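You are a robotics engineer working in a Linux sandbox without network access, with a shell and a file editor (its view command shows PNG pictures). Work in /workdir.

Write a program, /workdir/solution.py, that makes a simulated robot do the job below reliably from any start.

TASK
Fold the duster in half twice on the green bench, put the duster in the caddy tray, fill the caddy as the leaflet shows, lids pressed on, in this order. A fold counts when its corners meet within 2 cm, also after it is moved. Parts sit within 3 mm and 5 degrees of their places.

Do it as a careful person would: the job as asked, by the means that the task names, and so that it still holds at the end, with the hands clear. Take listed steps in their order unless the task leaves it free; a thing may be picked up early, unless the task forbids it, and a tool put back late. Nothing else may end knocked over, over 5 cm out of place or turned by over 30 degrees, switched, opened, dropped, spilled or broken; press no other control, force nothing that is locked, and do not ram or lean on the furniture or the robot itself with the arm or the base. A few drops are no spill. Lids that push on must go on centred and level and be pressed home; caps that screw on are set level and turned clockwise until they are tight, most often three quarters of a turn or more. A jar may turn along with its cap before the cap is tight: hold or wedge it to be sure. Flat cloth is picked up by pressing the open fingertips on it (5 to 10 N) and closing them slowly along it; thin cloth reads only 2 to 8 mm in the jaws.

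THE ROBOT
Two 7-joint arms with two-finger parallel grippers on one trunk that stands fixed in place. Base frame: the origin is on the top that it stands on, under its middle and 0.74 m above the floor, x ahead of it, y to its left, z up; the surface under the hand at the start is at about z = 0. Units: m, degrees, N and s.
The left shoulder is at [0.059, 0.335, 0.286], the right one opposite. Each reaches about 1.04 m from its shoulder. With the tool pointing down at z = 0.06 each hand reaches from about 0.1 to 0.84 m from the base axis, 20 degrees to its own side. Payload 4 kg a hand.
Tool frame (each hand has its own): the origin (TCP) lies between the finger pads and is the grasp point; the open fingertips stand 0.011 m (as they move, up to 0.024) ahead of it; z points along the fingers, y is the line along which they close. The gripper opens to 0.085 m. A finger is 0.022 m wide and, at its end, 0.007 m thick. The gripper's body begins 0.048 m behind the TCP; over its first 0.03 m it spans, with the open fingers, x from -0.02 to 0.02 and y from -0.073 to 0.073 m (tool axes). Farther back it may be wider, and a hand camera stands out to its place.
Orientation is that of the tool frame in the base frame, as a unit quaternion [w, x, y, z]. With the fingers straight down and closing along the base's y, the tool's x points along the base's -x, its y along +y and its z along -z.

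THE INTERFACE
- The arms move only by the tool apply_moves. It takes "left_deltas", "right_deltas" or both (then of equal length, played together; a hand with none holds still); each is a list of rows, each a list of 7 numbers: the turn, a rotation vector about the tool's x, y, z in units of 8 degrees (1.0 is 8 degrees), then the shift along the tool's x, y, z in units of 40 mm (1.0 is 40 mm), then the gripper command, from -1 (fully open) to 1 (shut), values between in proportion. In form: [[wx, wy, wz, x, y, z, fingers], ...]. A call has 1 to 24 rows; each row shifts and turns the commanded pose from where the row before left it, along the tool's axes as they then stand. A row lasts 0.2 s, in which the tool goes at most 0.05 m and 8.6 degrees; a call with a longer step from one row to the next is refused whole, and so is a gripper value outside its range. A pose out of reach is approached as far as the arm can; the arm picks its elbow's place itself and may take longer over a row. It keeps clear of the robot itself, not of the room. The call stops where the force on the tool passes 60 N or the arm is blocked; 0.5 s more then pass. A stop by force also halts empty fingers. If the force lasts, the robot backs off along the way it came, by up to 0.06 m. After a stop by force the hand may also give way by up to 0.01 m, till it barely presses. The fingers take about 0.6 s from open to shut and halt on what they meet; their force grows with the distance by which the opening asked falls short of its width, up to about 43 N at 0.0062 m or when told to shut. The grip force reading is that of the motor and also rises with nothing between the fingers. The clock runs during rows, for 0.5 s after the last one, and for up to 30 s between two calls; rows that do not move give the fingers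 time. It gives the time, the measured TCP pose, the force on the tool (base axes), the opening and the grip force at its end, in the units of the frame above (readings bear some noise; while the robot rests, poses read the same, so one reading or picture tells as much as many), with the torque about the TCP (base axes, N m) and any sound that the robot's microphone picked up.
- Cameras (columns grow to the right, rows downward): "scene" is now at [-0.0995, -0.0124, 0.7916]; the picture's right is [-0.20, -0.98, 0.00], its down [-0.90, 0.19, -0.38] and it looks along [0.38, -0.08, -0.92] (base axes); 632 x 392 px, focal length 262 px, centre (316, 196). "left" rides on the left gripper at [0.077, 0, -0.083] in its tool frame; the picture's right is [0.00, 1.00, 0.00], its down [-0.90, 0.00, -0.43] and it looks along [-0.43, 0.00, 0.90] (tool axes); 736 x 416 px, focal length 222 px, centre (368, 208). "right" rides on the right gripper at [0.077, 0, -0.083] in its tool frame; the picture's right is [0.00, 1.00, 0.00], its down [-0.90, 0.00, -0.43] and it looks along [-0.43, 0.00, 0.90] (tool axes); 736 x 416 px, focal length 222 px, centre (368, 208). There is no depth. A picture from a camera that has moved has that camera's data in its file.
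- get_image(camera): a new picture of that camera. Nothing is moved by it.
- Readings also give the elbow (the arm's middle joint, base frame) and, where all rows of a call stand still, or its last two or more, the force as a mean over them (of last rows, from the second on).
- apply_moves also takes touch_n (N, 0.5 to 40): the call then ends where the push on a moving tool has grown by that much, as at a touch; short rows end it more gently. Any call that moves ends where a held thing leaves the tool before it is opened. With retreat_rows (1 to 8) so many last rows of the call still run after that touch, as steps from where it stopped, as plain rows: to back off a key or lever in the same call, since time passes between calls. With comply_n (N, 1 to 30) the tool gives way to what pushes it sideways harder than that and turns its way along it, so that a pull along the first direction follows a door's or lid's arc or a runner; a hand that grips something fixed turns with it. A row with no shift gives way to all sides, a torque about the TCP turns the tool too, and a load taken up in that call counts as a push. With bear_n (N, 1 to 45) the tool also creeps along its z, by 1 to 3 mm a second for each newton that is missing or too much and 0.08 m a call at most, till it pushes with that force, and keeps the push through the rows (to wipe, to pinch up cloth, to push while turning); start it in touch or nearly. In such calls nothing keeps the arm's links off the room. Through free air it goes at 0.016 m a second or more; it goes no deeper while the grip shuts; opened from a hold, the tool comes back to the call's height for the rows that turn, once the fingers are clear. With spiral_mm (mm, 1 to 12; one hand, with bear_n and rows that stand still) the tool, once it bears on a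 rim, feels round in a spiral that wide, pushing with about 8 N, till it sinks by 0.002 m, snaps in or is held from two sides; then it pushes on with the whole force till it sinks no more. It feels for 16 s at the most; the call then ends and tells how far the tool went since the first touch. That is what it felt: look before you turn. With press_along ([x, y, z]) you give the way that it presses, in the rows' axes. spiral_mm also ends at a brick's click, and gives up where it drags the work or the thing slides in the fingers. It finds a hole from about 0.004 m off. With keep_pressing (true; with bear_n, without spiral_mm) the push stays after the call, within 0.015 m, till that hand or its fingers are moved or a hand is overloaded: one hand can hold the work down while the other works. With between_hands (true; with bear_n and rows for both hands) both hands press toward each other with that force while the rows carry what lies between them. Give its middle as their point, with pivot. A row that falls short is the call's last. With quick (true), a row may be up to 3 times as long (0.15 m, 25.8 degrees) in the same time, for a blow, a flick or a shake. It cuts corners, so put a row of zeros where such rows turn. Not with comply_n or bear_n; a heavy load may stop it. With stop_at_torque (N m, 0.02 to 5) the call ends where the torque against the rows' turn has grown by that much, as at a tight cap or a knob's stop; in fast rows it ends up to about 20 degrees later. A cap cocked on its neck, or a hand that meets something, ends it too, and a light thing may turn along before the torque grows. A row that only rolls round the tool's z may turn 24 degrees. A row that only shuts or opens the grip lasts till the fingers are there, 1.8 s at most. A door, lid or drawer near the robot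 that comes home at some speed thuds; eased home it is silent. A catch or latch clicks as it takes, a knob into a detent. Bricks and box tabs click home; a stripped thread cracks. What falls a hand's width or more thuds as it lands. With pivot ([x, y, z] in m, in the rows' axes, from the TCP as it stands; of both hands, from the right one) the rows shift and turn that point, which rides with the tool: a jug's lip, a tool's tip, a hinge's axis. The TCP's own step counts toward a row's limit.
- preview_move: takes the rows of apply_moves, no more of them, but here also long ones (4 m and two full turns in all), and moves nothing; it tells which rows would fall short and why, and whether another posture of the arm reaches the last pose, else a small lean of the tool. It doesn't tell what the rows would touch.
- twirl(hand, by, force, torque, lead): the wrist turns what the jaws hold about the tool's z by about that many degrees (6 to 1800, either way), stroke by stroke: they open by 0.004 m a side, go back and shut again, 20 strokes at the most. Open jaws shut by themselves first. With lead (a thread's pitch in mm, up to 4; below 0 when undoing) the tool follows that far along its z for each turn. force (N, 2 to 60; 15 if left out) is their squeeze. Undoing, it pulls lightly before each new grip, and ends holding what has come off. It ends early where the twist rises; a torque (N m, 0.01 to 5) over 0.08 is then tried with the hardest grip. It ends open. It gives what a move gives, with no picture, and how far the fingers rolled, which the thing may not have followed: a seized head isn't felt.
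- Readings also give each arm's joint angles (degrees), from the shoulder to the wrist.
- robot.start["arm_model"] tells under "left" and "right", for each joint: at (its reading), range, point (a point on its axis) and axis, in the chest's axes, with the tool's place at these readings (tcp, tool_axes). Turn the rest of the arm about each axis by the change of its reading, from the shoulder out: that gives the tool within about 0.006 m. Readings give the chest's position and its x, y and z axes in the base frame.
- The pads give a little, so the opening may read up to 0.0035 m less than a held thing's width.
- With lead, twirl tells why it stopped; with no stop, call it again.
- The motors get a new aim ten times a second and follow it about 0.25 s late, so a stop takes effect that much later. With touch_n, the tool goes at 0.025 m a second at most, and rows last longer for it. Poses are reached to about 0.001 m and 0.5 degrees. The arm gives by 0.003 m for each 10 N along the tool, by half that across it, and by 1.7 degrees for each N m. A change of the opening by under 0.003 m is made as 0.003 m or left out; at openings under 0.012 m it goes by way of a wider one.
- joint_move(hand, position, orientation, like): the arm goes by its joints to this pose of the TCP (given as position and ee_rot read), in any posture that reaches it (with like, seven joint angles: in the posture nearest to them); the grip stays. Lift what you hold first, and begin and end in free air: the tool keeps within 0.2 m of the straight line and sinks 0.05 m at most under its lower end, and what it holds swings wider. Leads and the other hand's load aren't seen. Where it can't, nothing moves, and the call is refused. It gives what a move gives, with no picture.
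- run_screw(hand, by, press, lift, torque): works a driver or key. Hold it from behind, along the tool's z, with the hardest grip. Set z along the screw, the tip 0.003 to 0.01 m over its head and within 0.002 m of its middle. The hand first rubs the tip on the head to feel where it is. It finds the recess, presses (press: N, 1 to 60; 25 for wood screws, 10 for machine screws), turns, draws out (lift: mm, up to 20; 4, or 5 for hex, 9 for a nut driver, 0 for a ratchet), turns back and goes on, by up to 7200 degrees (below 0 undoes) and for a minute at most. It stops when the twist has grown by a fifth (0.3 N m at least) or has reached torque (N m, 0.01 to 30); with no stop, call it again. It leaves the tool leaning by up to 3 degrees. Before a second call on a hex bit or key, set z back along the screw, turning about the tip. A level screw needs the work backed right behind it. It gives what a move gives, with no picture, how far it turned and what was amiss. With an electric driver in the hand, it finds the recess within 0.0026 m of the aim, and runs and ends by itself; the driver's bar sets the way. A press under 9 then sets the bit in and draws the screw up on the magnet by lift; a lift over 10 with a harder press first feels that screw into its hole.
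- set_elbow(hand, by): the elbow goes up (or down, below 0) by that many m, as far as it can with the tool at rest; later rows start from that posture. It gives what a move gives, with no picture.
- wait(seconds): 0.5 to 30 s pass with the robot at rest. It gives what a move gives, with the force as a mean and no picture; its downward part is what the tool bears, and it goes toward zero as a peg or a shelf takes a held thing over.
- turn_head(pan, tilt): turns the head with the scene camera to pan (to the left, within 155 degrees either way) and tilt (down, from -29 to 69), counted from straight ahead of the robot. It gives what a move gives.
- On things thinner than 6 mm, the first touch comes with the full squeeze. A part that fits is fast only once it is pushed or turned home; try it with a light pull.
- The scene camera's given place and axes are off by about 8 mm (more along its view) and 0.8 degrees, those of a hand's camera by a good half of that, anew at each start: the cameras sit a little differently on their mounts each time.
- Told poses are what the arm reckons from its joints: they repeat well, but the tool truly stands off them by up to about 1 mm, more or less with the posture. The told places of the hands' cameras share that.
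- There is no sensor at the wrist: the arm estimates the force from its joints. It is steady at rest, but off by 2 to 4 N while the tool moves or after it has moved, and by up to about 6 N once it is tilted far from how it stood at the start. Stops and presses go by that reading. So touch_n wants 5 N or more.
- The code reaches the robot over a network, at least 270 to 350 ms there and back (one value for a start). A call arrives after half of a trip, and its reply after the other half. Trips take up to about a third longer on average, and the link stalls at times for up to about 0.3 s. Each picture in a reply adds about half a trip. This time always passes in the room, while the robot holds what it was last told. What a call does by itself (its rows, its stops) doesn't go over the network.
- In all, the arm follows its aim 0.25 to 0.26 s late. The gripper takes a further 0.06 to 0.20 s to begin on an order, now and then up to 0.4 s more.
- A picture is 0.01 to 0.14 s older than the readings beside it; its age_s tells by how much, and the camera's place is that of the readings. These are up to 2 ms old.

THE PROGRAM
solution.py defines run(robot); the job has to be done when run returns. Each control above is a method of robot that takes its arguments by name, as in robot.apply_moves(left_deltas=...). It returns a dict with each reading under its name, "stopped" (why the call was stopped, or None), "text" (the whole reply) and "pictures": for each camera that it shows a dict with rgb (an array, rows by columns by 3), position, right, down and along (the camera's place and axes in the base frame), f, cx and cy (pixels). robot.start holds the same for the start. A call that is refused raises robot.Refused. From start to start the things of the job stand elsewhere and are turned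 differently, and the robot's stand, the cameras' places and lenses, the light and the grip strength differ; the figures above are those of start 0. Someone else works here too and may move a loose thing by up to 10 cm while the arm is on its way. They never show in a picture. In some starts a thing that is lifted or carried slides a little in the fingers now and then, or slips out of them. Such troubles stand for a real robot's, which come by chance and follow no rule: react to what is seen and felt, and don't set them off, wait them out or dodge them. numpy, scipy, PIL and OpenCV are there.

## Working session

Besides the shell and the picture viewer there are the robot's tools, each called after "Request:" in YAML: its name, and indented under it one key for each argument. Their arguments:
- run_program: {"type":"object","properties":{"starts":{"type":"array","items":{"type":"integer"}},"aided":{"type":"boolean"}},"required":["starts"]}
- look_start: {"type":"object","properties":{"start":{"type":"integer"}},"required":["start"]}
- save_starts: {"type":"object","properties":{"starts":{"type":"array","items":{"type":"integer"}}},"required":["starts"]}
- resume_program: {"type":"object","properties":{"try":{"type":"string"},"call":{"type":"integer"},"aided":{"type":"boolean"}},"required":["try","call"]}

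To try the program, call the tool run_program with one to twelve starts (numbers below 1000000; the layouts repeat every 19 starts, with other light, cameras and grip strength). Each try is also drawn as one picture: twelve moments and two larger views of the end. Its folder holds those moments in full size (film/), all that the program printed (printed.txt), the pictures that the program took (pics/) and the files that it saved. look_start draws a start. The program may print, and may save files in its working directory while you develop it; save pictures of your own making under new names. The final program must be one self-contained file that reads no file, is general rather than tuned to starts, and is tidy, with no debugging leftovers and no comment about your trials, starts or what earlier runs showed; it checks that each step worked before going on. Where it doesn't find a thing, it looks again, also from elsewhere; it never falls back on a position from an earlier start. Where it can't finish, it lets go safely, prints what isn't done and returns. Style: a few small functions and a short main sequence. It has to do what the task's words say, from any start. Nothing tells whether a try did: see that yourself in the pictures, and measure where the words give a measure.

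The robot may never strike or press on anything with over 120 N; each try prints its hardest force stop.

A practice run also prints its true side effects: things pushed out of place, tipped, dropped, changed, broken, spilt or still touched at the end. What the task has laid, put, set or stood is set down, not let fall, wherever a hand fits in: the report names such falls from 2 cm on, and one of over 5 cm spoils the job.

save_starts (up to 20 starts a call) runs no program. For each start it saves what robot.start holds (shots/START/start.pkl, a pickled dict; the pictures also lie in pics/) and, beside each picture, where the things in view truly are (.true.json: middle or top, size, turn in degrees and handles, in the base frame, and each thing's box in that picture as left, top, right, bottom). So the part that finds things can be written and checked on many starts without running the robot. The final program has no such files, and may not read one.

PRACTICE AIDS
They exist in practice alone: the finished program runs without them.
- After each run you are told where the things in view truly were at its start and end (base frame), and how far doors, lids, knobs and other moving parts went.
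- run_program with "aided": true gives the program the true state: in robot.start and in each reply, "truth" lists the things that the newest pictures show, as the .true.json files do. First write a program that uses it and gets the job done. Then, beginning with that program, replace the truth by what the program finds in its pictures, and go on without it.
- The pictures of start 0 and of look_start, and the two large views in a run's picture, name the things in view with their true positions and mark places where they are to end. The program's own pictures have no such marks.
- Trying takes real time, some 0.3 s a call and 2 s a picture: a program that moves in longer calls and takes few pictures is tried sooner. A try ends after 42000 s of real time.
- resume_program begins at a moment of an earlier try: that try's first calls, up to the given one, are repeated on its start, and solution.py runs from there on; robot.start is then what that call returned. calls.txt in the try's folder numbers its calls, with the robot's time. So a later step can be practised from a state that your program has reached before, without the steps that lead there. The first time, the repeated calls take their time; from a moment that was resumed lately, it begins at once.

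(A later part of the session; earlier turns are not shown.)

```bash
cd /workdir && cat src/40_see.py src/50_caddy.py src/80_cloth_see.py
```

```text
# ---------------------------------------------------------------- pictures

# Shades as seen against the grey board: log brightness, log red/green, log green/blue, then the spread of each.
SHADES = [("green", (-0.60, -0.16, 0.14), (0.35, 0.05, 0.045)),
          ("grey", (0.05, 0.00, 0.00), (0.28, 0.02, 0.02)),
          ("cream", (-0.08, 0.035, 0.08), (0.30, 0.02, 0.03)),
          ("wood", (-0.18, 0.21, 0.39), (0.28, 0.04, 0.07)), ("shadow", (-0.85, 0.26, 0.45), (0.30, 0.04, 0.07)),
          ("amber", (-0.62, 0.31, 0.90), (0.28, 0.04, 0.20)), ("amber", (-0.55, 0.27, 0.60), (0.28, 0.04, 0.10)),
          ("yellow", (-0.15, 0.20, 1.00), (0.35, 0.05, 0.25)),
          ("blue", (-0.66, -0.38, -0.30), (0.30, 0.13, 0.08)),
          ("red", (-0.80, 0.82, 0.12), (0.30, 0.16, 0.08)),
          ("brown", (-0.90, 0.34, 0.25), (0.32, 0.07, 0.07)), ("brown", (-0.45, 0.24, 0.10), (0.22, 0.06, 0.05)),
          ("brown", (-0.02, 0.11, 0.02), (0.20, 0.035, 0.025)),
          ("black", (-1.25, 0.03, 0.02), (0.35, 0.035, 0.045)), ("black", (-1.90, 0.13, 0.13), (0.45, 0.06, 0.07)),
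          ("black", (-0.55, 0.015, -0.025), (0.25, 0.02, 0.02))]
METAL, WOOD, GOLD = "grey or cream", "wood or shadow", "yellow or amber or wood or shadow or cream"
COLOURS = [*dict.fromkeys(name for name, _, _ in SHADES), METAL, WOOD, GOLD, "amber or cream", "blue or cream", "cream or cream"]


@dataclass
class Picture:
    """One camera picture, white-balanced, with the camera's place."""
    rgb: np.ndarray
    camera: np.ndarray
    focal: float
    centre: np.ndarray
    free: np.ndarray    # pixels that the robot's own hands do not cover

    def project(self, points):
        local = (np.asarray(points) - self.camera[:3, 3]) @ self.camera[:3, :3]
        return local[..., :2] / np.maximum(local[..., 2:], 1e-3) * self.focal + self.centre

    def rays(self, pixels):
        flat = (np.asarray(pixels) - self.centre) / self.focal
        return unit(np.concatenate([flat, np.ones_like(flat[..., :1])], axis=-1) @ self.camera[:3, :3].T)

    def on_level(self, pixels, height):
        rays = self.rays(pixels)
        return self.camera[:3, 3] + rays * (height - self.camera[2, 3]) / np.minimum(rays[..., 2:], -1e-3)

    def cells(self, pixels):
        """Row and column indices; what falls outside lands on the border, which is never free."""
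        return tuple((pixels[..., 1 - k] + 0.5).clip(0, self.free.shape[k] - 1).astype(int) for k in (0, 1))

    @cached_property
    def tones(self):
        logs = np.log(cv2.GaussianBlur(self.rgb, (0, 0), 0.7) + 0.04)
        return logs @ np.float32([[1 / 3, 1, 0], [1 / 3, -1, 1], [1 / 3, 0, -1]])

    @cached_property
    def chances(self):
        """How likely each pixel is to have each of the colours."""
        likely = np.array([(1 + np.square(self.tones - np.float32(mean)) @ np.float32(spread) ** -2 / 8) ** -6
                           for _, mean, spread in SHADES])
        belongs = np.float32([[name in colour for name, _, _ in SHADES] for colour in COLOURS])
        return np.tensordot(belongs, likely / (likely.sum(axis=0) + 1e-4), 1)

    def chance(self, *colours):
        return sum(self.chances[COLOURS.index(colour)] for colour in colours)


def sample(image, pixels):
    """Image values at pixel places of any shape; 0 outside the image."""
    pixels = np.asarray(pixels, np.float32)
    flat = pixels.reshape(-1, 2)
    padded = np.r_[flat, np.zeros((512 - len(flat) % 512, 2), np.float32)].reshape(-1, 512, 2)
    values = cv2.remap(image.astype(np.float32, copy=False), padded, None, cv2.INTER_LINEAR)
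    return values.reshape(-1, *image.shape[2:])[:len(flat)].reshape(*pixels.shape[:-1], *image.shape[2:])


def blobs(mask, smallest=1):
    """Connected parts of a mask, largest first."""
    count, labels, stats, _ = cv2.connectedComponentsWithStats(mask.astype(np.uint8))
    areas = stats[:, cv2.CC_STAT_AREA]
    return [labels == i for i in sorted(range(1, count), key=lambda i: -areas[i]) if areas[i] >= smallest]


def grown(mask, by):
    disc = cv2.getStructuringElement(cv2.MORPH_ELLIPSE, (2 * abs(by) + 1,) * 2)
    return (cv2.dilate if by > 0 else cv2.erode)(mask.astype(np.uint8), disc) > 0


def white_of(rgb):
    """What the grey board would look like, judged by the green bench."""
    smooth = cv2.blur(rgb, (5, 5)).reshape(-1, 3) + 1
    green = smooth[(smooth[:, 1] / np.sqrt(smooth[:, 0] * smooth[:, 2]) > 1.12) & (smooth[:, 1] > 0.97 * smooth[:, 0])]
    if len(green) < 3000:
        raise Trouble("the green bench is not in view")
    return np.float32(np.median(green / green[:, 1:2], axis=0) * np.percentile(green[:, 1], 65) / (0.53, 0.63, 0.545))


def hand_hulls(opening):
    """Corner points of the convex pieces of a gripper, in its tool frame."""
    half, tip = opening / 2, fingertip(opening)
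    pad = [(x, y, z) for x in (-0.012, 0.012) for y, z in
           ((half - 0.001, tip + 0.001), (half + 0.009, tip + 0.001), (half - 0.001, tip - 0.04), (half + 0.016, tip - 0.04))]
    link = [(x, y, z) for x in (-0.02, 0.02) for y, z in
            ((half + 0.001, tip - 0.04), (half + 0.03, tip - 0.044), (half / 2 + 0.052, -0.07), (0.005, -0.07))]
    palm = list(itertools.product((-0.02, 0.038), (-0.036, 0.036), (-0.085, -0.058)))
    return [np.array(piece) * [1, side, 1] for piece in (pad, link, palm) for side in (1, -1)]


def picture_of(rig, camera, shot):
    rgb = shot["rgb"].astype(np.float32)
    if camera not in rig.white:
        rig.white[camera] = white_of(rgb)
    axes = Rotation.from_matrix(np.transpose([shot["right"], shot["down"], shot["along"]])).as_matrix()
    before, after = rig.mount.get(camera, (np.eye(4), np.eye(4)))
    picture = Picture(rgb / rig.white[camera], before @ pose(shot["position"], axes) @ after, shot["f"],
                      np.array([shot["cx"], shot["cy"]]) - 0.5, np.pad(np.ones(np.subtract(rgb.shape[:2], 4), np.uint8), 2))
    for hand in HANDS:
        for piece in hand_hulls(rig.width(hand)):
            corners = apply(rig.tool(hand), piece)
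            if hand == camera or ((corners - picture.camera[:3, 3]) @ axes[:, 2]).min() > 0.01:
                cv2.fillConvexPoly(picture.free, cv2.convexHull(picture.project(corners).clip(-9000, 9000).astype(np.int32)), 0)
    return picture


def look(rig, camera):
    return picture_of(rig, camera, rig.robot.get_image(camera=camera)["pictures"][camera])


# ---------------------------------------------------------------- the caddy, and the cameras' true places

def block(xs, ys, zs, colour):
    profile = [(0, zs[0], colour), (0.01, zs[0], colour), (0.01, zs[1], colour), (0, zs[1])]
    return Solid(profile, (np.ptp(xs) / 2, np.ptp(ys) / 2), (np.mean(xs), np.mean(ys), 0))


def pocket(x, y, radius, core=(0, 0)):
    return Solid([(0, 27.9, "shadow"), (radius, 27.9, "shadow"), (radius, 28, "shadow"), (0, 28)], core, (x, y, 0))


BODY = block((-98, 98), (-22, 180), (12, 40), WOOD), block((-98, 98), (-180, -22), (12, 28), WOOD)
BOARD = block((-210, 110), (-283, 187), (0, 12), "grey")
POCKETS = [pocket(70, -55, 15.5), pocket(70, -103, 15.5), pocket(70, -151, 15.5), pocket(3, -64, 25.5),
           pocket(3, -142, 25.5), pocket(-66, -152, 15.5), pocket(-66, -78, 0.01, (14.5, 40.5))]
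CADDY = Shape(*BODY, *POCKETS)
STATION = Shape(*BODY, BOARD, block((-270, 125), (-350, 250), (-1, 0), "green"), count=500)
CAMERA = (0.077, 0, -0.083)


def slide(values):
    return nudge(np.r_[values[:2], 0, 0, 0, values[2]])


def search_station(pictures, middle, reach, step):
    """Rough pose of the caddy on its board, within reach of a point."""
    steps = np.arange(-reach, reach + step, step)
    frames = np.array([pose(np.add(middle, (x, y, 0))) for x in steps for y in steps])
    scores = likeness(STATION, frames, pictures)
    if scores.max() < 0.15:
        raise Trouble("the caddy is not in view")
    return frames[scores.argmax()]


def find_leaflet(room, pictures):
    """Narrow down where the leaflet stands: where its foot hides the green bench."""
    ys = np.arange(-0.4, 0.35, 0.005)
    points = apply(room.board, [[(0.17, y, z) for z in (0.02, 0.03, 0.04)] for y in ys])
    cells = [p.cells(p.project(points)) for p in pictures]
    green = sum(p.free[c] * (2 * p.chance("green")[c] - 1) for p, c in zip(pictures, cells)).mean(axis=1).clip(-1, 1)
    middle = min(ys[42:-42], key=lambda y: green[np.abs(ys - y) < 0.21].sum())
    if green[np.abs(ys - middle) < 0.21].mean() < -0.6:
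        room.leaflet = middle - 0.225, middle + 0.225


def calibrate(rig, hand, pictures, tools, doubt):
    """Find how a hand's camera truly sits, from views of caddy and board taken with the hand turned different ways."""
    drift = pose(np.mean([apply(tool, CAMERA) - p.camera[:3, 3] for p, tool in zip(pictures, tools)], axis=0))
    shape, caddy = Shape(*BODY, *POCKETS, BOARD), rig.room.caddy
    values, borne = fit_edges(
        [(shape, p) for p in pictures],
        lambda v: [p.camera @ inv(drift @ p.camera @ nudge(v[3:])) @ caddy @ slide(v) for p in pictures],
        [doubt, doubt, doubt, 0.005, 0.005, 0.01, 0.008, 0.008, 0.008], (16, 16, 12, 12, 9, 9, 6, 6, 4, 4, 3, 2, 2, 2))
    log('  calibrate', hand, (values * 1000).round(1), (borne[:, 0] / borne[:, 1]).round(2))
    if borne[:, 0].sum() < 0.6 * borne[:, 1].sum():
        raise Trouble(f"the caddy is not clearly seen by the {hand} hand")
    rig.mount[hand] = drift, nudge(values[3:])
    rig.room.board = rig.room.caddy = caddy @ slide(values)
    for picture in pictures:
        picture.camera = drift @ picture.camera @ nudge(values[3:])


def without(picture, parts):
    """The picture with what these parts cover left out."""
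    free = picture.free.copy()
    for part in parts:
        if part.frame is not None:
            outline = picture.project(apply(part.frame, part.shape.hull * [1.06, 1.06, 1]))
            cv2.fillConvexPoly(free, cv2.convexHull(outline.clip(-9000, 9000).astype(np.int32)), 0)
    return replace(picture, free=free)


def track_caddy(rig, pictures, doubt=0.002, reaches=(7, 5, 3, 2, 2)):
    """Follow the caddy, which is loose. Tells whether it is still about where it was."""
    values, borne = fit_edges([(CADDY, without(p, rig.parts)) for p in pictures],
                              lambda v: [rig.room.caddy @ slide(v)] * len(pictures), (doubt, doubt, 5 * doubt), reaches)
    log('  caddy', (values * 1000).round(1), borne.sum(axis=0).round().tolist())
    if there := borne[:, 0].sum() > 0.35 * borne[:, 1].sum():
        rig.room.caddy = rig.room.caddy @ slide(values)
    return there




# ---------------------------------------------------------------- seeing the duster

SIDE = 0.29
CELL = 0.001


@dataclass
class Corner:
    """A corner of the duster's outline, with the directions of the two sides that leave it."""
    point: np.ndarray
    sides: np.ndarray
    hemmed: bool = False

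    def sides_by(self, direction):
        """Its sides, first the one that runs more nearly in this direction."""
        return self.sides[np.argsort(-self.sides @ direction)]


class TopView:
    """The duster seen from straight above. What is not at the given height shifts between pictures and drops out."""

    def __init__(self, pictures, middle, reach=0.3, height=0.002):
        steps = np.arange(-reach, reach, CELL)
        self.origin = level(middle, height) - [reach, reach, 0]
        grid = level(middle, height) + np.stack(np.meshgrid(steps, steps, [0], indexing="ij"), -1)[:, :, 0]
        pixels = [p.project(grid) for p in pictures]
        seen = np.array([p.free[p.cells(px)] > 0 for p, px in zip(pictures, pixels)])
        rgb = np.array([sample(cv2.GaussianBlur(p.rgb, (0, 0), 0.5), px) for p, px in zip(pictures, pixels)])
        warmth = np.where(seen, (rgb[..., 0] + 0.04) / (rgb[..., 2] + 0.04), 9).min(axis=0)
        beside = ndimage.minimum_filter(cv2.blur(warmth, (5, 5)), 13)
        warm = (warmth > np.minimum(1.0 + 0.8 * beside, 2.7)) & grown(grown(warmth > 2.7, -2), 7) & seen.any(axis=0)
        red = rgb @ np.float32([1.67, -2.4, 1.15]) / (rgb[..., 0] + 0.15)    # nothing for any mix of yellow and green
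        found = blobs(grown(grown(warm, -1), 1), 600)
        if not found:
            raise Trouble("the duster is not in view")
        self.mask = ndimage.binary_fill_holes(found[0])
        self.whole = np.pad(seen.any(axis=0)[3:-3, 3:-3], 3)[grown(self.mask, 3)].all()
        self.seen = seen.any(axis=0)
        self.flat_hem = np.where(seen, red, 1).min(axis=0)
        self.any_hem = np.where(seen, red, 0).max(axis=0)
        self.middle = self.points(np.argwhere(self.mask)).mean(axis=0)
        self.area = self.mask.sum() * CELL ** 2
        ring = max(cv2.findContours(self.mask.astype(np.uint8), cv2.RETR_EXTERNAL, cv2.CHAIN_APPROX_NONE)[0], key=len)
        ring = ndimage.gaussian_filter1d(self.points(ring[:, 0, ::-1]), 1.5, axis=0, mode="wrap")
        run = np.r_[0, np.cumsum(norm(np.diff(ring, axis=0)))]
        self.outline = np.transpose([np.interp(np.arange(0, run[-1], CELL), run, column) for column in ring.T])

    def points(self, cells):
        return self.origin + np.c_[cells * CELL, np.zeros(len(cells))]

    def at(self, image, points):
        return sample(image, (points - self.origin)[..., 1::-1] / CELL)

    def corner(self, i, near, far):
        """Where the outline's stretches from near to far cells before and after its point i meet."""
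        ends = self.outline[(i + np.array([[near, far], [-near, -far]])) % len(self.outline)]
        sides = unit(ends[:, 1] - ends[:, 0])
        along = np.linalg.lstsq(sides.T * [1, -1], ends[1, 0] - ends[0, 0], rcond=None)[0]
        return Corner(ends[0, 0] + along[0] * sides[0], sides)

    def corner_towards(self, direction):
        return self.corner(np.argmax(self.outline @ direction), 14, 45)

    @cached_property
    def corners(self):
        """The outline's right-angled corners. A hemmed one is a true corner of the cloth that lies flat on the bench."""
        steps = unit(self.outline - np.roll(self.outline, 12, axis=0))
        bend = np.cross(steps, np.roll(steps, -12, axis=0))[:, 2]
        corners = []
        for i in np.flatnonzero((bend > 0.75) & (bend == ndimage.maximum_filter1d(bend, 25, mode="wrap"))):
            corner = self.corner(i, 5, 19)
            along, depth = np.meshgrid(np.arange(0.005, 0.02, 0.002), np.arange(0.001, 0.006, 0.001))
            hem = [self.at(self.flat_hem, corner.point + along[..., None] * a + depth[..., None] * b).max(axis=0).mean()
                   for a, b in (corner.sides, corner.sides[::-1])]
            if abs(angle_between(*corner.sides) - 95) < 18 and norm(corner.point - self.outline[i]) < 0.006:
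                corners.append(replace(corner, hemmed=min(hem) > max(0.22, 0.65 * max(hem))))
        return corners

    @cached_property
    def quad(self):
        """Where four straight sides fitted to the outline meet: near right, near left, far left and far right."""
        centre, _, angle = cv2.minAreaRect(np.float32(self.outline[:, :2] / CELL))
        local = ((self.outline - level(centre) * CELL) @ turn(Z, (angle + 45) % 90 - 45))[:, :2]
        local /= local.max(axis=0)
        lines = []
        for k, sign in ((1, -1), (0, -1), (1, 1), (0, 1)):
            side = self.outline[(sign * local[:, k] > np.abs(local[:, 1 - k])) & (np.abs(local[:, 1 - k]) < 0.85)]
            dx, dy, x, y = cv2.fitLine(np.float32(side[:, :2] / CELL), cv2.DIST_HUBER, 0, 0.01, 0.01).ravel()
            lines.append(np.cross((x, y, 1), (dx, dy, 0)))
        meetings = np.cross(lines, np.roll(lines, -1, axis=0))
        return meetings / meetings[:, 2:] * [CELL, CELL, 0]

    @property
    def size(self):
        """The lengths of the near, left, far and right side."""
        return norm(np.roll(self.quad, -1, axis=0) - self.quad)

    @property
    def blunt(self):
        """How much each corner falls short of the straight sides."""
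        return norm(self.outline[:, None, :2] - self.quad[:, :2]).min(axis=0)

    @property
    def waviness(self):
        """How far the outline strays from the straight sides, away from the corners."""
        ends = np.roll(self.quad, -1, axis=0)
        off = np.abs(np.cross(unit(ends - self.quad), self.outline[:, None] - ends)[..., 2]).min(axis=1)
        return off[norm(self.outline[:, None] - self.quad).min(axis=1) > 0.03].max(initial=0)

    def hem_depth(self):
        """How far inside the outline a hem lies at most."""
        depth = ndimage.distance_transform_edt(self.mask)[self.any_hem > 0.25]
        return np.sort(np.r_[np.zeros(20), depth])[-20] * CELL
```

Request:
run_program:
  starts: [0,1,2,3,4,5,6,8,9,10,11,12]
  aided: true

```text
start 0: the program ran to its end; ended at 226 s after 131 calls; force stops 0; side effects: none; picture: runs/021_start0/film.png
truly, at the start (base frame, m): duster middle [0.365, 0.42, 0.017], its own corners [[0.29, 0.347, 0.012], [0.268, 0.432, 0.014], [0.429, 0.43, 0.001], [0.409, 0.327, 0.001]], 25% lying open; green bench top [0.375, -0.085, 0.0], turned 90.0 degrees; caddy tray top [0.415, -0.028, 0.018], turned 90.0 degrees; small oil bottle middle [0.147, -0.386, 0.015], turned -90.0 degrees; small cleaner bottle middle [0.269, -0.431, 0.015], turned 180.0 degrees; small cream bottle middle [0.278, -0.203, 0.053], turned 119.0 degrees; polish tin middle [0.195, 0.052, 0.022], turned -177.0 degrees; polish tin middle [0.272, -0.048, 0.026], turned 83.0 degrees; shine brush middle [0.187, -0.301, 0.023], turned 127.0 degrees; polish knob middle [0.357, -0.447, 0.014], turned -37.0 degrees; polish lid middle [0.466, -0.357, 0.017], turned 21.0 degrees; polish lid middle [0.201, -0.122, 0.016],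 turned -10.0 degrees; care caddy middle [0.415, -0.107, 0.026], turned -90.0 degrees; caddy board middle [0.365, -0.155, 0.006], turned -90.0 degrees; caddy leaflet middle [0.664, -0.065, 0.133], turned -93.0 degrees
truly, at the end (base frame, m): duster middle [0.529, 0.225, 0.017], its own corners [[0.618, 0.272, 0.001], [0.466, 0.268, 0.001], [0.491, 0.178, 0.003], [0.584, 0.219, 0.002]], 20% lying open; green bench top [0.375, -0.085, 0.0], turned 90.0 degrees; caddy tray top [0.415, -0.028, 0.018], turned 90.0 degrees; small oil bottle middle [0.147, -0.386, 0.015], turned -90.0 degrees; small cleaner bottle middle [0.269, -0.431, 0.015], turned 180.0 degrees; small cream bottle middle [0.278, -0.203, 0.053], turned 119.0 degrees; polish tin middle [0.195, 0.052, 0.022], turned -177.0 degrees; polish tin middle [0.272, -0.048, 0.026], turned 83.0 degrees; shine brush middle [0.187, -0.301, 0.023], turned 127.0 degrees; polish knob middle [0.357, -0.447, 0.014], turned -37.0 degrees; polish lid middle [0.466, -0.357, 0.017], turned 21.0 degrees; polish lid middle [0.201, -0.122, 0.016], turned -10.0 degrees; care caddy middle [0.415, -0.107, 0.026], turned -90.0 degrees; caddy board middle [0.365, -0.155, 0.006], turned -90.0 degrees; caddy leaflet middle [0.664, -0.065, 0.133], turned -93.0 degrees
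truly, parts that move: brown mailer right inner wall turns from 90 (shut) to 0 (open) degrees: 0 at the start, 0 to 0 on the way, 0 at the end; brown mailer right wall top turns from 90 (shut) to 0 (open) degrees: 0 at the start, 0 to 0 on the way, 0 at the end; brown mailer right outer wall turns from 90 (shut) to 0 (open) degrees: -0 at the start, -0 to -0 on the way, -0 at the end
the duster is not folded and in the tray

start 1: the program ran to its end; ended at 175 s after 116 calls; force stops 0; side effects: none; picture: runs/021_start1/film.png
truly, at the start (base frame, m): duster middle [0.391, 0.361, 0.022], its own corners [[0.322, 0.299, 0.005], [0.308, 0.387, 0.001], [0.439, 0.337, 0.025], [0.438, 0.268, 0.001]], 20% lying open; green bench top [0.325, -0.135, 0.0], turned 90.0 degrees; caddy tray top [0.365, -0.078, 0.018], turned 90.0 degrees; small oil bottle middle [0.414, -0.489, 0.015], turned 2.0 degrees; small cleaner bottle middle [0.264, -0.383, 0.053], turned -104.0 degrees; small cream bottle middle [0.31, -0.395, 0.053], turned -90.0 degrees; polish tin middle [0.184, 0.043, 0.021], turned -31.0 degrees; polish tin middle [0.175, -0.051, 0.026], turned -46.0 degrees; shine brush middle [0.185, -0.407, 0.028], turned -102.0 degrees; polish knob middle [0.26, -0.432, 0.035], turned 76.0 degrees; polish lid middle [0.192, -0.315, 0.017], turned -172.0 degrees; polish lid middle [0.178, -0.169, 0.017], turned -65.0 degrees; caddy leaflet middle [0.593, -0.259, 0.133], turned -90.0 degrees; care caddy middle [0.365, -0.157, 0.026], turned -90.0 degrees; caddy board middle [0.315, -0.205, 0.006], turned -90.0 degrees
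truly, at the end (base frame, m): duster middle [0.391, 0.361, 0.022], its own corners [[0.322, 0.299, 0.005], [0.308, 0.387, 0.001], [0.439, 0.337, 0.025], [0.438, 0.268, 0.001]], 20% lying open; green bench top [0.325, -0.135, 0.0], turned 90.0 degrees; caddy tray top [0.365, -0.078, 0.018], turned 90.0 degrees; small oil bottle middle [0.414, -0.489, 0.015], turned 2.0 degrees; small cleaner bottle middle [0.264, -0.383, 0.053], turned -104.0 degrees; small cream bottle middle [0.31, -0.395, 0.053], turned -90.0 degrees; polish tin middle [0.184, 0.043, 0.021], turned -31.0 degrees; polish tin middle [0.175, -0.051, 0.026], turned -46.0 degrees; shine brush middle [0.185, -0.407, 0.028], turned -102.0 degrees; polish knob middle [0.26, -0.432, 0.035], turned 76.0 degrees; polish lid middle [0.192, -0.315, 0.017], turned -172.0 degrees; polish lid middle [0.178, -0.169, 0.017], turned -65.0 degrees; care caddy middle [0.365, -0.157, 0.026], turned -90.0 degrees; caddy board middle [0.315, -0.205, 0.006], turned -90.0 degrees; leather coin purse middle [0.355, 0.546, 0.008], turned -4.0 degrees; balm tin middle [0.225, 0.546, 0.008], turned -85.0 degrees
the duster is not folded and in the tray

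start 2: the program ran to its end; ended at 179 s after 116 calls; force stops 0; side effects: none; picture: runs/021_start2/film.png
truly, at the start (base frame, m): duster middle [0.385, 0.302, 0.017], its own corners [[0.294, 0.245, 0.001], [0.292, 0.323, 0.018], [0.478, 0.327, 0.001], [0.452, 0.223, 0.001]], 25% lying open; green bench top [0.375, -0.185, 0.0], turned 90.0 degrees; caddy tray top [0.415, -0.128, 0.018], turned 90.0 degrees; small oil bottle middle [0.335, -0.545, 0.015], turned -1.0 degrees; small cleaner bottle middle [0.305, -0.423, 0.053], turned 77.0 degrees; small cream bottle middle [0.383, -0.432, 0.053], turned -52.0 degrees; polish tin middle [0.213, -0.021, 0.026], turned -177.0 degrees; polish tin middle [0.192, -0.111, 0.021], turned 115.0 degrees; shine brush middle [0.234, -0.507, 0.023], turned 149.0 degrees; polish knob middle [0.413, -0.547, 0.014], turned -157.0 degrees; polish lid middle [0.26, -0.311, 0.017], turned -22.0 degrees; polish lid middle [0.225, -0.192, 0.017], turned -95.0 degrees; care caddy middle [0.415, -0.207, 0.026], turned -90.0 degrees; caddy board middle [0.365, -0.255, 0.006], turned -90.0 degrees; caddy leaflet middle [0.648, -0.245, 0.133], turned -89.0 degrees
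truly, at the end (base frame, m): duster middle [0.385, 0.302, 0.017], its own corners [[0.294, 0.245, 0.001], [0.292, 0.323, 0.018], [0.478, 0.327, 0.001], [0.452, 0.223, 0.001]], 25% lying open; green bench top [0.375, -0.185, 0.0], turned 90.0 degrees; caddy tray top [0.415, -0.128, 0.018], turned 90.0 degrees; small oil bottle middle [0.335, -0.545, 0.015], turned -1.0 degrees; small cleaner bottle middle [0.305, -0.423, 0.053], turned 77.0 degrees; small cream bottle middle [0.383, -0.432, 0.053], turned -52.0 degrees; polish tin middle [0.213, -0.021, 0.026], turned -177.0 degrees; polish tin middle [0.192, -0.111, 0.021], turned 115.0 degrees; shine brush middle [0.234, -0.507, 0.023], turned 149.0 degrees; polish knob middle [0.413, -0.547, 0.014], turned -157.0 degrees; polish lid middle [0.26, -0.311, 0.017], turned -22.0 degrees; polish lid middle [0.225, -0.192, 0.017], turned -95.0 degrees; care caddy middle [0.415, -0.207, 0.026], turned -90.0 degrees; caddy board middle [0.365, -0.255, 0.006], turned -90.0 degrees; leather coin purse middle [0.405, 0.496, 0.008], turned -4.0 degrees; balm tin middle [0.275, 0.496, 0.008], turned -85.0 degrees
the duster is not folded and in the tray

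start 3: the program ran to its end; ended at 479 s after 208 calls; force stops 0; side effects: none; picture: runs/021_start3/film.png
truly, at the start (base frame, m): duster middle [0.337, 0.361, 0.019], its own corners [[0.265, 0.293, 0.001], [0.25, 0.381, 0.011], [0.421, 0.375, 0.001], [0.403, 0.288, 0.001]], 23% lying open; green bench top [0.325, -0.135, 0.0], turned 90.0 degrees; caddy tray top [0.365, -0.078, 0.018], turned 90.0 degrees; small oil bottle middle [0.47, -0.489, 0.015], turned 2.0 degrees; small cleaner bottle middle [0.212, -0.481, 0.015], turned 0.0 degrees; small cream bottle middle [0.443, -0.368, 0.053], turned 72.0 degrees; polish tin middle [0.2, -0.01, 0.026], turned -90.0 degrees; polish tin middle [0.171, -0.096, 0.026], turned 12.0 degrees; shine brush middle [0.178, -0.351, 0.028], turned -77.0 degrees; polish knob middle [0.381, -0.396, 0.035], turned -117.0 degrees; polish lid middle [0.2, -0.267, 0.017], turned 90.0 degrees; polish lid middle [0.166, -0.17, 0.017], turned 173.0 degrees; care caddy middle [0.365, -0.157, 0.026], turned -90.0 degrees; caddy board middle [0.315, -0.205, 0.006], turned -90.0 degrees; caddy leaflet middle [0.616, -0.127, 0.133], turned -89.0 degrees
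truly, at the end (base frame, m): duster middle [0.44, 0.193, 0.011], its own corners [[0.497, 0.281, 0.001], [0.524, 0.237, 0.001], [0.476, 0.186, 0.001], [0.462, 0.246, 0.001]], 30% lying open; green bench top [0.325, -0.135, 0.0], turned 90.0 degrees; caddy tray top [0.365, -0.078, 0.018], turned 90.0 degrees; polish tin middle [0.2, -0.01, 0.026], turned -90.0 degrees; polish tin middle [0.171, -0.096, 0.026], turned 12.0 degrees; shine brush middle [0.178, -0.351, 0.028], turned -77.0 degrees; polish lid middle [0.2, -0.267, 0.017], turned 90.0 degrees; polish lid middle [0.166, -0.17, 0.017], turned 173.0 degrees; leather coin purse middle [0.355, 0.546, 0.008], turned -4.0 degrees; balm tin middle [0.225, 0.546, 0.008], turned -85.0 degrees; care caddy middle [0.365, -0.157, 0.026], turned -90.0 degrees; caddy leaflet middle [0.616, -0.127, 0.133], turned -89.0 degrees; caddy board middle [0.315, -0.205, 0.006], turned -90.0 degrees; brown mailer right inner wall middle [0.227, 0.642, 0.002], turned to 0.0 degrees (shut 90.0, open 0.0)
truly, parts that move: brown mailer right inner wall turns from 90 (shut) to 0 (open) degrees: 0 at the start, 0 to 0 on the way, 0 at the end; brown mailer right lid wing turns from 90 (shut) to 0 (open) degrees: 0 at the start, 0 to 0 on the way, 0 at the end; brown mailer right outer wall turns from 90 (shut) to 0 (open) degrees: -0 at the start, -0 to -0 on the way, -0 at the end; brown mailer right wall top turns from 90 (shut) to 0 (open) degrees: 0 at the start, 0 to 0 on the way, 0 at the end; brown mailer right back ear turns from 90 (shut) to 0 (open) degrees: 0 at the start, 0 to 0 on the way, 0 at the end
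the duster is not folded and in the tray

start 4: the program ran to its end; ended at 303 s after 120 calls; force stops 0; side effects: none; picture: runs/021_start4/film.png
truly, at the start (base frame, m): duster middle [0.388, 0.344, 0.018], its own corners [[0.303, 0.277, 0.014], [0.295, 0.354, 0.008], [0.446, 0.356, 0.001], [0.433, 0.251, 0.001]], 21% lying open; green bench top [0.375, -0.135, 0.0], turned 90.0 degrees; caddy tray top [0.415, -0.078, 0.018], turned 90.0 degrees; small oil bottle middle [0.364, -0.49, 0.015], turned 2.0 degrees; small cleaner bottle middle [0.482, -0.374, 0.053], turned 83.0 degrees; small cream bottle middle [0.434, -0.481, 0.015], turned -1.0 degrees; polish tin middle [0.222, 0.009, 0.026], turned -70.0 degrees; polish tin middle [0.329, -0.39, 0.026], turned -174.0 degrees; shine brush middle [0.206, -0.412, 0.028], turned 162.0 degrees; polish knob middle [0.495, -0.502, 0.014], turned 0.0 degrees; polish lid middle [0.21, -0.311, 0.017], turned 163.0 degrees; polish lid middle [0.25, -0.181, 0.017], turned 90.0 degrees; caddy leaflet middle [0.661, -0.147, 0.133], turned -88.0 degrees; care caddy middle [0.415, -0.157, 0.026], turned -90.0 degrees; caddy board middle [0.365, -0.205, 0.006], turned -90.0 degrees
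truly, at the end (base frame, m): duster middle [0.427, 0.21, 0.005], its own corners [[0.487, 0.285, 0.001], [0.492, 0.265, 0.024], [0.511, 0.263, 0.01], [0.509, 0.265, 0.004]], 28% lying open; green bench top [0.375, -0.135, 0.0], turned 90.0 degrees; caddy tray top [0.415, -0.078, 0.018], turned 90.0 degrees; small oil bottle middle [0.364, -0.49, 0.015], turned 2.0 degrees; small cleaner bottle middle [0.482, -0.374, 0.053], turned 83.0 degrees; small cream bottle middle [0.434, -0.481, 0.015], turned -1.0 degrees; polish tin middle [0.222, 0.009, 0.026], turned -70.0 degrees; polish tin middle [0.329, -0.39, 0.026], turned -174.0 degrees; shine brush middle [0.206, -0.412, 0.028], turned 162.0 degrees; polish knob middle [0.495, -0.502, 0.014], turned 0.0 degrees; polish lid middle [0.21, -0.311, 0.017], turned 163.0 degrees; polish lid middle [0.25, -0.181, 0.017], turned 90.0 degrees; care caddy middle [0.415, -0.157, 0.026], turned -90.0 degrees; caddy board middle [0.365, -0.205, 0.006], turned -90.0 degrees; caddy leaflet middle [0.661, -0.147, 0.133], turned -88.0 degrees
truly, parts that move: brown mailer right inner wall turns from 90 (shut) to 0 (open) degrees: 0 at the start, 0 to 0 on the way, 0 at the end; brown mailer right wall top turns from 90 (shut) to 0 (open) degrees: 0 at the start, 0 to 0 on the way, 0 at the end; brown mailer right lid wing turns from 90 (shut) to 0 (open) degrees: 0 at the start, 0 to 0 on the way, 0 at the end

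start 5: the program ran to its end; ended at 486 s after 204 calls; force stops 0; side effects: none; picture: runs/021_start5/film.png
truly, at the start (base frame, m): duster middle [0.403, 0.285, 0.016], its own corners [[0.307, 0.26, 0.001], [0.335, 0.347, 0.01], [0.473, 0.258, 0.001], [0.415, 0.185, 0.001]], 25% lying open; green bench top [0.375, -0.185, 0.0], turned 90.0 degrees; caddy tray top [0.415, -0.128, 0.018], turned 90.0 degrees; small oil bottle middle [0.269, -0.388, 0.053], turned 101.0 degrees; small cleaner bottle middle [0.571, -0.509, 0.015], turned -112.0 degrees; small cream bottle middle [0.47, -0.549, 0.015], turned -179.0 degrees; polish tin middle [0.208, -0.05, 0.026], turned -23.0 degrees; polish tin middle [0.192, -0.128, 0.021], turned -96.0 degrees; shine brush middle [0.194, -0.45, 0.025], turned 162.0 degrees; polish knob middle [0.315, -0.553, 0.014], turned -170.0 degrees; polish lid middle [0.228, -0.31, 0.017], turned 36.0 degrees; polish lid middle [0.25, -0.231, 0.017], turned 90.0 degrees; caddy leaflet middle [0.666, -0.244, 0.133], turned -91.0 degrees; care caddy middle [0.415, -0.207, 0.026], turned -90.0 degrees; caddy board middle [0.365, -0.255, 0.006], turned -90.0 degrees
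truly, at the end (base frame, m): duster middle [0.41, -0.121, 0.024], its own corners [[0.467, -0.05, 0.019], [0.488, -0.064, 0.019], [0.47, -0.05, 0.02], [0.466, -0.048, 0.05]], 27% lying open; green bench top [0.375, -0.185, 0.0], turned 90.0 degrees; caddy tray top [0.415, -0.128, 0.018], turned 90.0 degrees; small oil bottle middle [0.269, -0.388, 0.053], turned 101.0 degrees; small cleaner bottle middle [0.571, -0.509, 0.015], turned -112.0 degrees; small cream bottle middle [0.47, -0.549, 0.015], turned -179.0 degrees; polish tin middle [0.208, -0.05, 0.026], turned -23.0 degrees; polish tin middle [0.192, -0.128, 0.021], turned -96.0 degrees; shine brush middle [0.194, -0.45, 0.025], turned 162.0 degrees; polish knob middle [0.315, -0.553, 0.014], turned -170.0 degrees; polish lid middle [0.228, -0.31, 0.017], turned 36.0 degrees; polish lid middle [0.25, -0.231, 0.017], turned 90.0 degrees; care caddy middle [0.415, -0.207, 0.026], turned -90.0 degrees; caddy board middle [0.365, -0.255, 0.006], turned -90.0 degrees; caddy leaflet middle [0.666, -0.244, 0.133], turned -91.0 degrees
truly, parts that move: brown mailer right inner wall turns from 90 (shut) to 0 (open) degrees: 0 at the start, 0 to 0 on the way, 0 at the end; brown mailer right wall top turns from 90 (shut) to 0 (open) degrees: 0 at the start, 0 to 0 on the way, 0 at the end; brown mailer right lid wing turns from 90 (shut) to 0 (open) degrees: 0 at the start, 0 to 0 on the way, 0 at the end
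the duster is not folded and in the tray

start 6: the program ran to its end; ended at 313 s after 160 calls; force stops 0; side effects: none; picture: runs/021_start6/film.png
truly, at the start (base frame, m): duster middle [0.351, 0.312, 0.018], its own corners [[0.27, 0.253, 0.003], [0.262, 0.338, 0.017], [0.457, 0.339, 0.001], [0.426, 0.237, 0.001]], 25% lying open; green bench top [0.375, -0.185, 0.0], turned 90.0 degrees; caddy tray top [0.415, -0.128, 0.018], turned 90.0 degrees; small cleaner bottle middle [0.213, -0.439, 0.053], turned -131.0 degrees; small cream bottle middle [0.378, -0.417, 0.053], turned -77.0 degrees; polish tin middle [0.216, -0.031, 0.026], turned -171.0 degrees; polish tin middle [0.275, -0.105, 0.026], turned -167.0 degrees; shine brush middle [0.443, -0.52, 0.014], turned 6.0 degrees; polish knob middle [0.312, -0.48, 0.035], turned 154.0 degrees; polish lid middle [0.24, -0.338, 0.017], turned 67.0 degrees; polish lid middle [0.2, -0.24, 0.015], turned 103.0 degrees; caddy board middle [0.365, -0.255, 0.006], turned -90.0 degrees; care caddy middle [0.415, -0.207, 0.026], turned -90.0 degrees; caddy leaflet middle [0.652, -0.183, 0.133], turned -89.0 degrees
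truly, at the end (base frame, m): duster middle [0.585, 0.183, 0.015], its own corners [[0.65, 0.201, 0.001], [0.577, 0.177, 0.001], [0.633, 0.17, 0.001], [0.658, 0.188, 0.01]], 21% lying open; green bench top [0.375, -0.185, 0.0], turned 90.0 degrees; caddy tray top [0.415, -0.128, 0.018], turned 90.0 degrees; small cleaner bottle middle [0.213, -0.439, 0.053], turned -131.0 degrees; small cream bottle middle [0.378, -0.417, 0.053], turned -77.0 degrees; polish tin middle [0.216, -0.031, 0.026], turned -171.0 degrees; polish tin middle [0.275, -0.105, 0.026], turned -167.0 degrees; shine brush middle [0.443, -0.52, 0.014], turned 6.0 degrees; polish knob middle [0.312, -0.48, 0.035], turned 154.0 degrees; polish lid middle [0.24, -0.338, 0.017], turned 67.0 degrees; polish lid middle [0.2, -0.24, 0.015], turned 103.0 degrees; care caddy middle [0.415, -0.207, 0.026], turned -90.0 degrees; caddy board middle [0.365, -0.255, 0.006], turned -90.0 degrees; caddy leaflet middle [0.652, -0.183, 0.133], turned -89.0 degrees; leather coin purse middle [0.405, 0.496, 0.008], turned -4.0 degrees
truly, parts that move: brown mailer right inner wall turns from 90 (shut) to 0 (open) degrees: 0 at the start, 0 to 0 on the way, 0 at the end; brown mailer right wall top turns from 90 (shut) to 0 (open) degrees: 0 at the start, 0 to 0 on the way, 0 at the end; brown mailer right outer wall turns from 90 (shut) to 0 (open) degrees: -0 at the start, -0 to -0 on the way, -0 at the end
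the duster is not folded and in the tray

start 8: the program ran to its end; ended at 195 s after 120 calls; force stops 0; side effects: none; picture: runs/021_start8/film.png
truly, at the start (base frame, m): duster middle [0.329, 0.331, 0.017], its own corners [[0.239, 0.271, 0.006], [0.24, 0.351, 0.009], [0.41, 0.35, 0.001], [0.349, 0.234, 0.001]], 25% lying open; green bench top [0.375, -0.185, 0.0], turned 90.0 degrees; caddy tray top [0.415, -0.128, 0.018], turned 90.0 degrees; small oil bottle middle [0.452, -0.418, 0.053], turned -179.0 degrees; small cleaner bottle middle [0.504, -0.44, 0.053], turned -78.0 degrees; small cream bottle middle [0.315, -0.532, 0.015], turned -176.0 degrees; polish tin middle [0.256, -0.041, 0.026], turned -117.0 degrees; polish tin middle [0.25, -0.145, 0.026], turned -90.0 degrees; shine brush middle [0.165, -0.433, 0.014], turned 77.0 degrees; polish knob middle [0.373, -0.43, 0.035], turned 89.0 degrees; polish lid middle [0.221, -0.317, 0.017], turned -162.0 degrees; polish lid middle [0.214, -0.237, 0.017], turned 175.0 degrees; care caddy middle [0.415, -0.207, 0.026], turned -90.0 degrees; caddy board middle [0.365, -0.255, 0.006], turned -90.0 degrees; caddy leaflet middle [0.675, -0.188, 0.133], turned -90.0 degrees
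truly, at the end (base frame, m): duster middle [0.371, 0.285, 0.004], its own corners [[0.556, 0.22, 0.005], [0.423, 0.466, 0.001], [0.3, 0.292, 0.003], [0.298, 0.1, 0.001]], 76% lying open; green bench top [0.375, -0.185, 0.0], turned 90.0 degrees; caddy tray top [0.415, -0.128, 0.018], turned 90.0 degrees; small oil bottle middle [0.452, -0.418, 0.053], turned -179.0 degrees; small cleaner bottle middle [0.504, -0.44, 0.053], turned -78.0 degrees; small cream bottle middle [0.315, -0.532, 0.015], turned -176.0 degrees; polish tin middle [0.256, -0.041, 0.026], turned -117.0 degrees; polish tin middle [0.25, -0.145, 0.026], turned -90.0 degrees; shine brush middle [0.165, -0.433, 0.014], turned 77.0 degrees; polish knob middle [0.373, -0.43, 0.035], turned 89.0 degrees; polish lid middle [0.221, -0.317, 0.017], turned -162.0 degrees; polish lid middle [0.214, -0.237, 0.017], turned 175.0 degrees; care caddy middle [0.415, -0.207, 0.026], turned -90.0 degrees; caddy board middle [0.365, -0.255, 0.006], turned -90.0 degrees; caddy leaflet middle [0.675, -0.188, 0.133], turned -90.0 degrees; leather coin purse middle [0.405, 0.496, 0.008], turned -4.0 degrees
truly, parts that move: brown mailer right inner wall turns from 90 (shut) to 0 (open) degrees: 0 at the start, 0 to 0 on the way, 0 at the end; brown mailer right wall top turns from 90 (shut) to 0 (open) degrees: 0 at the start, 0 to 0 on the way, 0 at the end; brown mailer right lid wing turns from 90 (shut) to 0 (open) degrees: 0 at the start, 0 to 0 on the way, 0 at the end; brown mailer right front ear turns from 90 (shut) to 0 (open) degrees: -0 at the start, -0 to -0 on the way, -0 at the end
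the duster is not folded and in the tray

start 9: the program ran to its end; ended at 185 s after 113 calls; force stops 0; side effects: none; picture: runs/021_start9/film.png
truly, at the start (base frame, m): duster middle [0.386, 0.369, 0.02], its own corners [[0.314, 0.285, 0.023], [0.292, 0.362, 0.003], [0.452, 0.376, 0.001], [0.446, 0.29, 0.001]], 22% lying open; green bench top [0.325, -0.135, 0.0], turned 90.0 degrees; caddy tray top [0.365, -0.078, 0.018], turned 90.0 degrees; small oil bottle middle [0.375, -0.395, 0.053], turned -90.0 degrees; small cleaner bottle middle [0.304, -0.398, 0.053], turned 67.0 degrees; small cream bottle middle [0.253, -0.502, 0.015], turned 0.0 degrees; polish tin middle [0.163, 0.011, 0.026], turned -155.0 degrees; polish tin middle [0.192, -0.105, 0.026], turned 150.0 degrees; shine brush middle [0.139, -0.432, 0.024], turned -153.0 degrees; polish knob middle [0.451, -0.387, 0.035], turned 124.0 degrees; polish lid middle [0.2, -0.267, 0.017], turned 90.0 degrees; polish lid middle [0.2, -0.181, 0.017], turned 90.0 degrees; care caddy middle [0.365, -0.157, 0.026], turned -90.0 degrees; caddy board middle [0.315, -0.205, 0.006], turned -90.0 degrees; caddy leaflet middle [0.613, -0.191, 0.133], turned -88.0 degrees
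truly, at the end (base frame, m): duster middle [0.386, 0.369, 0.02], its own corners [[0.314, 0.285, 0.023], [0.292, 0.362, 0.003], [0.452, 0.376, 0.001], [0.446, 0.29, 0.001]], 22% lying open; green bench top [0.325, -0.135, 0.0], turned 90.0 degrees; caddy tray top [0.365, -0.078, 0.018], turned 90.0 degrees; small oil bottle middle [0.375, -0.395, 0.053], turned -90.0 degrees; small cleaner bottle middle [0.304, -0.398, 0.053], turned 67.0 degrees; small cream bottle middle [0.253, -0.502, 0.015], turned 0.0 degrees; polish tin middle [0.163, 0.011, 0.026], turned -155.0 degrees; polish tin middle [0.192, -0.105, 0.026], turned 150.0 degrees; shine brush middle [0.139, -0.432, 0.024], turned -153.0 degrees; polish knob middle [0.451, -0.387, 0.035], turned 124.0 degrees; polish lid middle [0.2, -0.267, 0.017], turned 90.0 degrees; polish lid middle [0.2, -0.181, 0.017], turned 90.0 degrees; care caddy middle [0.365, -0.157, 0.026], turned -90.0 degrees; caddy board middle [0.315, -0.205, 0.006], turned -90.0 degrees; leather coin purse middle [0.355, 0.546, 0.008], turned -4.0 degrees; balm tin middle [0.225, 0.546, 0.008], turned -85.0 degrees
the duster is not folded and in the tray

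start 10: the program ran to its end; ended at 256 s after 136 calls; force stops 0; side effects: none; picture: runs/021_start10/film.png
truly, at the start (base frame, m): duster middle [0.441, 0.405, 0.019], its own corners [[0.345, 0.358, 0.005], [0.352, 0.431, 0.021], [0.513, 0.407, 0.001], [0.47, 0.313, 0.001]], 22% lying open; green bench top [0.375, -0.085, 0.0], turned 90.0 degrees; caddy tray top [0.415, -0.028, 0.018], turned 90.0 degrees; small oil bottle middle [0.475, -0.448, 0.015], turned -1.0 degrees; small cleaner bottle middle [0.471, -0.32, 0.053], turned -169.0 degrees; small cream bottle middle [0.401, -0.351, 0.053], turned 106.0 degrees; polish tin middle [0.228, 0.046, 0.026], turned 33.0 degrees; polish tin middle [0.195, -0.053, 0.022], turned -79.0 degrees; shine brush middle [0.222, -0.296, 0.028], turned 14.0 degrees; polish knob middle [0.265, -0.365, 0.035], turned 45.0 degrees; polish lid middle [0.199, -0.215, 0.015], turned -52.0 degrees; polish lid middle [0.208, -0.129, 0.017], turned -83.0 degrees; caddy leaflet middle [0.66, -0.137, 0.133], turned -85.0 degrees; care caddy middle [0.415, -0.107, 0.026], turned -90.0 degrees; caddy board middle [0.365, -0.155, 0.006], turned -90.0 degrees; leather coin purse middle [0.405, 0.596, 0.008], turned -4.0 degrees
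truly, at the end (base frame, m): duster middle [0.398, 0.343, 0.002], its own corners [[0.328, 0.189, 0.003], [0.302, 0.477, 0.005], [0.522, 0.491, 0.013], [0.546, 0.213, 0.013]], 84% lying open; green bench top [0.375, -0.085, 0.0], turned 90.0 degrees; caddy tray top [0.415, -0.028, 0.018], turned 90.0 degrees; small oil bottle middle [0.475, -0.448, 0.015], turned -1.0 degrees; small cleaner bottle middle [0.471, -0.32, 0.053], turned -169.0 degrees; small cream bottle middle [0.401, -0.351, 0.053], turned 106.0 degrees; polish tin middle [0.228, 0.046, 0.026], turned 33.0 degrees; polish tin middle [0.195, -0.053, 0.022], turned -79.0 degrees; shine brush middle [0.222, -0.296, 0.028], turned 14.0 degrees; polish knob middle [0.265, -0.365, 0.035], turned 45.0 degrees; polish lid middle [0.199, -0.215, 0.015], turned -52.0 degrees; polish lid middle [0.208, -0.129, 0.017], turned -83.0 degrees; care caddy middle [0.415, -0.107, 0.026], turned -90.0 degrees; caddy board middle [0.365, -0.155, 0.006], turned -90.0 degrees; caddy leaflet middle [0.66, -0.137, 0.133], turned -85.0 degrees; leather coin purse middle [0.405, 0.596, 0.008], turned -4.0 degrees
truly, parts that move: brown mailer right inner wall turns from 90 (shut) to 0 (open) degrees: 0 at the start, 0 to 0 on the way, 0 at the end; brown mailer right lid wing turns from 90 (shut) to 0 (open) degrees: 0 at the start, 0 to 0 on the way, 0 at the end; brown mailer right outer wall turns from 90 (shut) to 0 (open) degrees: -0 at the start, -0 to -0 on the way, -0 at the end
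the duster is not folded and in the tray

start 11: the program ran to its end; ended at 352 s after 135 calls; force stops 0; side effects: none; picture: runs/021_start11/film.png
truly, at the start (base frame, m): duster middle [0.379, 0.326, 0.018], its own corners [[0.305, 0.291, 0.001], [0.297, 0.373, 0.004], [0.428, 0.318, 0.001], [0.387, 0.228, 0.001]], 25% lying open; green bench top [0.325, -0.135, 0.0], turned 90.0 degrees; caddy tray top [0.365, -0.078, 0.018], turned 90.0 degrees; small oil bottle middle [0.445, -0.493, 0.015], turned -1.0 degrees; small cleaner bottle middle [0.375, -0.374, 0.053], turned 85.0 degrees; small cream bottle middle [0.338, -0.421, 0.053], turned -10.0 degrees; polish tin middle [0.2, -0.01, 0.026], turned -90.0 degrees; polish tin middle [0.2, -0.095, 0.026], turned -90.0 degrees; shine brush middle [0.157, -0.412, 0.028], turned 84.0 degrees; polish knob middle [0.271, -0.419, 0.035], turned 89.0 degrees; polish lid middle [0.188, -0.288, 0.017], turned -101.0 degrees; polish lid middle [0.171, -0.174, 0.017], turned 169.0 degrees; caddy leaflet middle [0.609, -0.125, 0.133], turned -85.0 degrees; care caddy middle [0.365, -0.157, 0.026], turned -90.0 degrees; caddy board middle [0.315, -0.205, 0.006], turned -90.0 degrees
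truly, at the end (base frame, m): duster middle [0.388, -0.046, 0.027], its own corners [[0.367, 0.057, 0.012], [0.47, -0.007, 0.037], [0.458, -0.008, 0.026], [0.376, 0.064, 0.02]], 31% lying open; green bench top [0.325, -0.135, 0.0], turned 90.0 degrees; caddy tray top [0.378, -0.077, 0.018], turned 89.0 degrees; small oil bottle middle [0.445, -0.493, 0.015], turned -1.0 degrees; small cleaner bottle middle [0.375, -0.374, 0.053], turned 85.0 degrees; small cream bottle middle [0.338, -0.421, 0.053], turned -11.0 degrees; polish tin middle [0.2, -0.01, 0.026], turned -90.0 degrees; polish tin middle [0.2, -0.095, 0.026], turned -90.0 degrees; shine brush middle [0.157, -0.412, 0.028], turned 84.0 degrees; polish knob middle [0.271, -0.419, 0.035], turned 89.0 degrees; polish lid middle [0.188, -0.288, 0.017], turned -101.0 degrees; polish lid middle [0.171, -0.174, 0.017], turned 169.0 degrees; care caddy middle [0.376, -0.156, 0.026], turned -91.0 degrees; caddy board middle [0.315, -0.205, 0.006], turned -90.0 degrees; caddy leaflet middle [0.609, -0.125, 0.133], turned -85.0 degrees
truly, parts that move: brown mailer right inner wall turns from 90 (shut) to 0 (open) degrees: 0 at the start, 0 to 0 on the way, 0 at the end; brown mailer right wall top turns from 90 (shut) to 0 (open) degrees: 0 at the start, 0 to 0 on the way, 0 at the end; brown mailer right outer wall turns from 90 (shut) to 0 (open) degrees: -0 at the start, -0 to -0 on the way, -0 at the end

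start 12: the program ran to its end; ended at 409 s after 169 calls; force stops 0; side effects: none; picture: runs/021_start12/film.png
truly, at the start (base frame, m): duster middle [0.398, 0.289, 0.018], its own corners [[0.33, 0.22, 0.01], [0.308, 0.315, 0.005], [0.453, 0.268, 0.025], [0.455, 0.212, 0.001]], 21% lying open; green bench top [0.375, -0.185, 0.0], turned 90.0 degrees; caddy tray top [0.415, -0.128, 0.018], turned 90.0 degrees; small oil bottle middle [0.221, -0.546, 0.015], turned 180.0 degrees; small cleaner bottle middle [0.499, -0.549, 0.015], turned -180.0 degrees; small cream bottle middle [0.346, -0.538, 0.015], turned 178.0 degrees; polish tin middle [0.25, -0.06, 0.026], turned -90.0 degrees; polish tin middle [0.25, -0.145, 0.026], turned -90.0 degrees; shine brush middle [0.237, -0.427, 0.028], turned -90.0 degrees; polish knob middle [0.409, -0.53, 0.014], turned 6.0 degrees; polish lid middle [0.218, -0.314, 0.017], turned 170.0 degrees; polish lid middle [0.219, -0.219, 0.017], turned 100.0 degrees; caddy leaflet middle [0.649, -0.196, 0.133], turned -88.0 degrees; caddy board middle [0.365, -0.255, 0.006], turned -90.0 degrees; care caddy middle [0.415, -0.207, 0.026], turned -90.0 degrees
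truly, at the end (base frame, m): duster middle [0.411, -0.121, 0.024], its own corners [[0.463, -0.047, 0.029], [0.464, -0.055, 0.057], [0.484, -0.056, 0.042], [0.46, -0.061, 0.035]], 27% lying open; green bench top [0.375, -0.185, 0.0], turned 90.0 degrees; caddy tray top [0.415, -0.128, 0.018], turned 90.0 degrees; small oil bottle middle [0.221, -0.546, 0.015], turned 180.0 degrees; small cleaner bottle middle [0.499, -0.549, 0.015], turned -180.0 degrees; small cream bottle middle [0.346, -0.538, 0.015], turned 178.0 degrees; polish tin middle [0.25, -0.06, 0.026], turned -90.0 degrees; polish tin middle [0.25, -0.145, 0.026], turned -90.0 degrees; shine brush middle [0.237, -0.427, 0.028], turned -90.0 degrees; polish knob middle [0.409, -0.53, 0.014], turned 6.0 degrees; polish lid middle [0.218, -0.314, 0.017], turned 170.0 degrees; polish lid middle [0.219, -0.219, 0.017], turned 100.0 degrees; care caddy middle [0.415, -0.207, 0.026], turned -90.0 degrees; caddy board middle [0.365, -0.255, 0.006], turned -90.0 degrees; caddy leaflet middle [0.649, -0.196, 0.133], turned -88.0 degrees
truly, parts that move: brown mailer right outer wall turns from 90 (shut) to 0 (open) degrees: -0 at the start, -0 to -0 on the way, -0 at the end; brown mailer right front ear turns from 90 (shut) to 0 (open) degrees: -0 at the start, -0 to -0 on the way, -0 at the end; brown mailer right inner wall turns from 90 (shut) to 0 (open) degrees: 0 at the start, 0 to 0 on the way, 0 at the end; brown mailer right wall top turns from 90 (shut) to 0 (open) degrees: 0 at the start, 0 to 0 on the way, 0 at the end
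```

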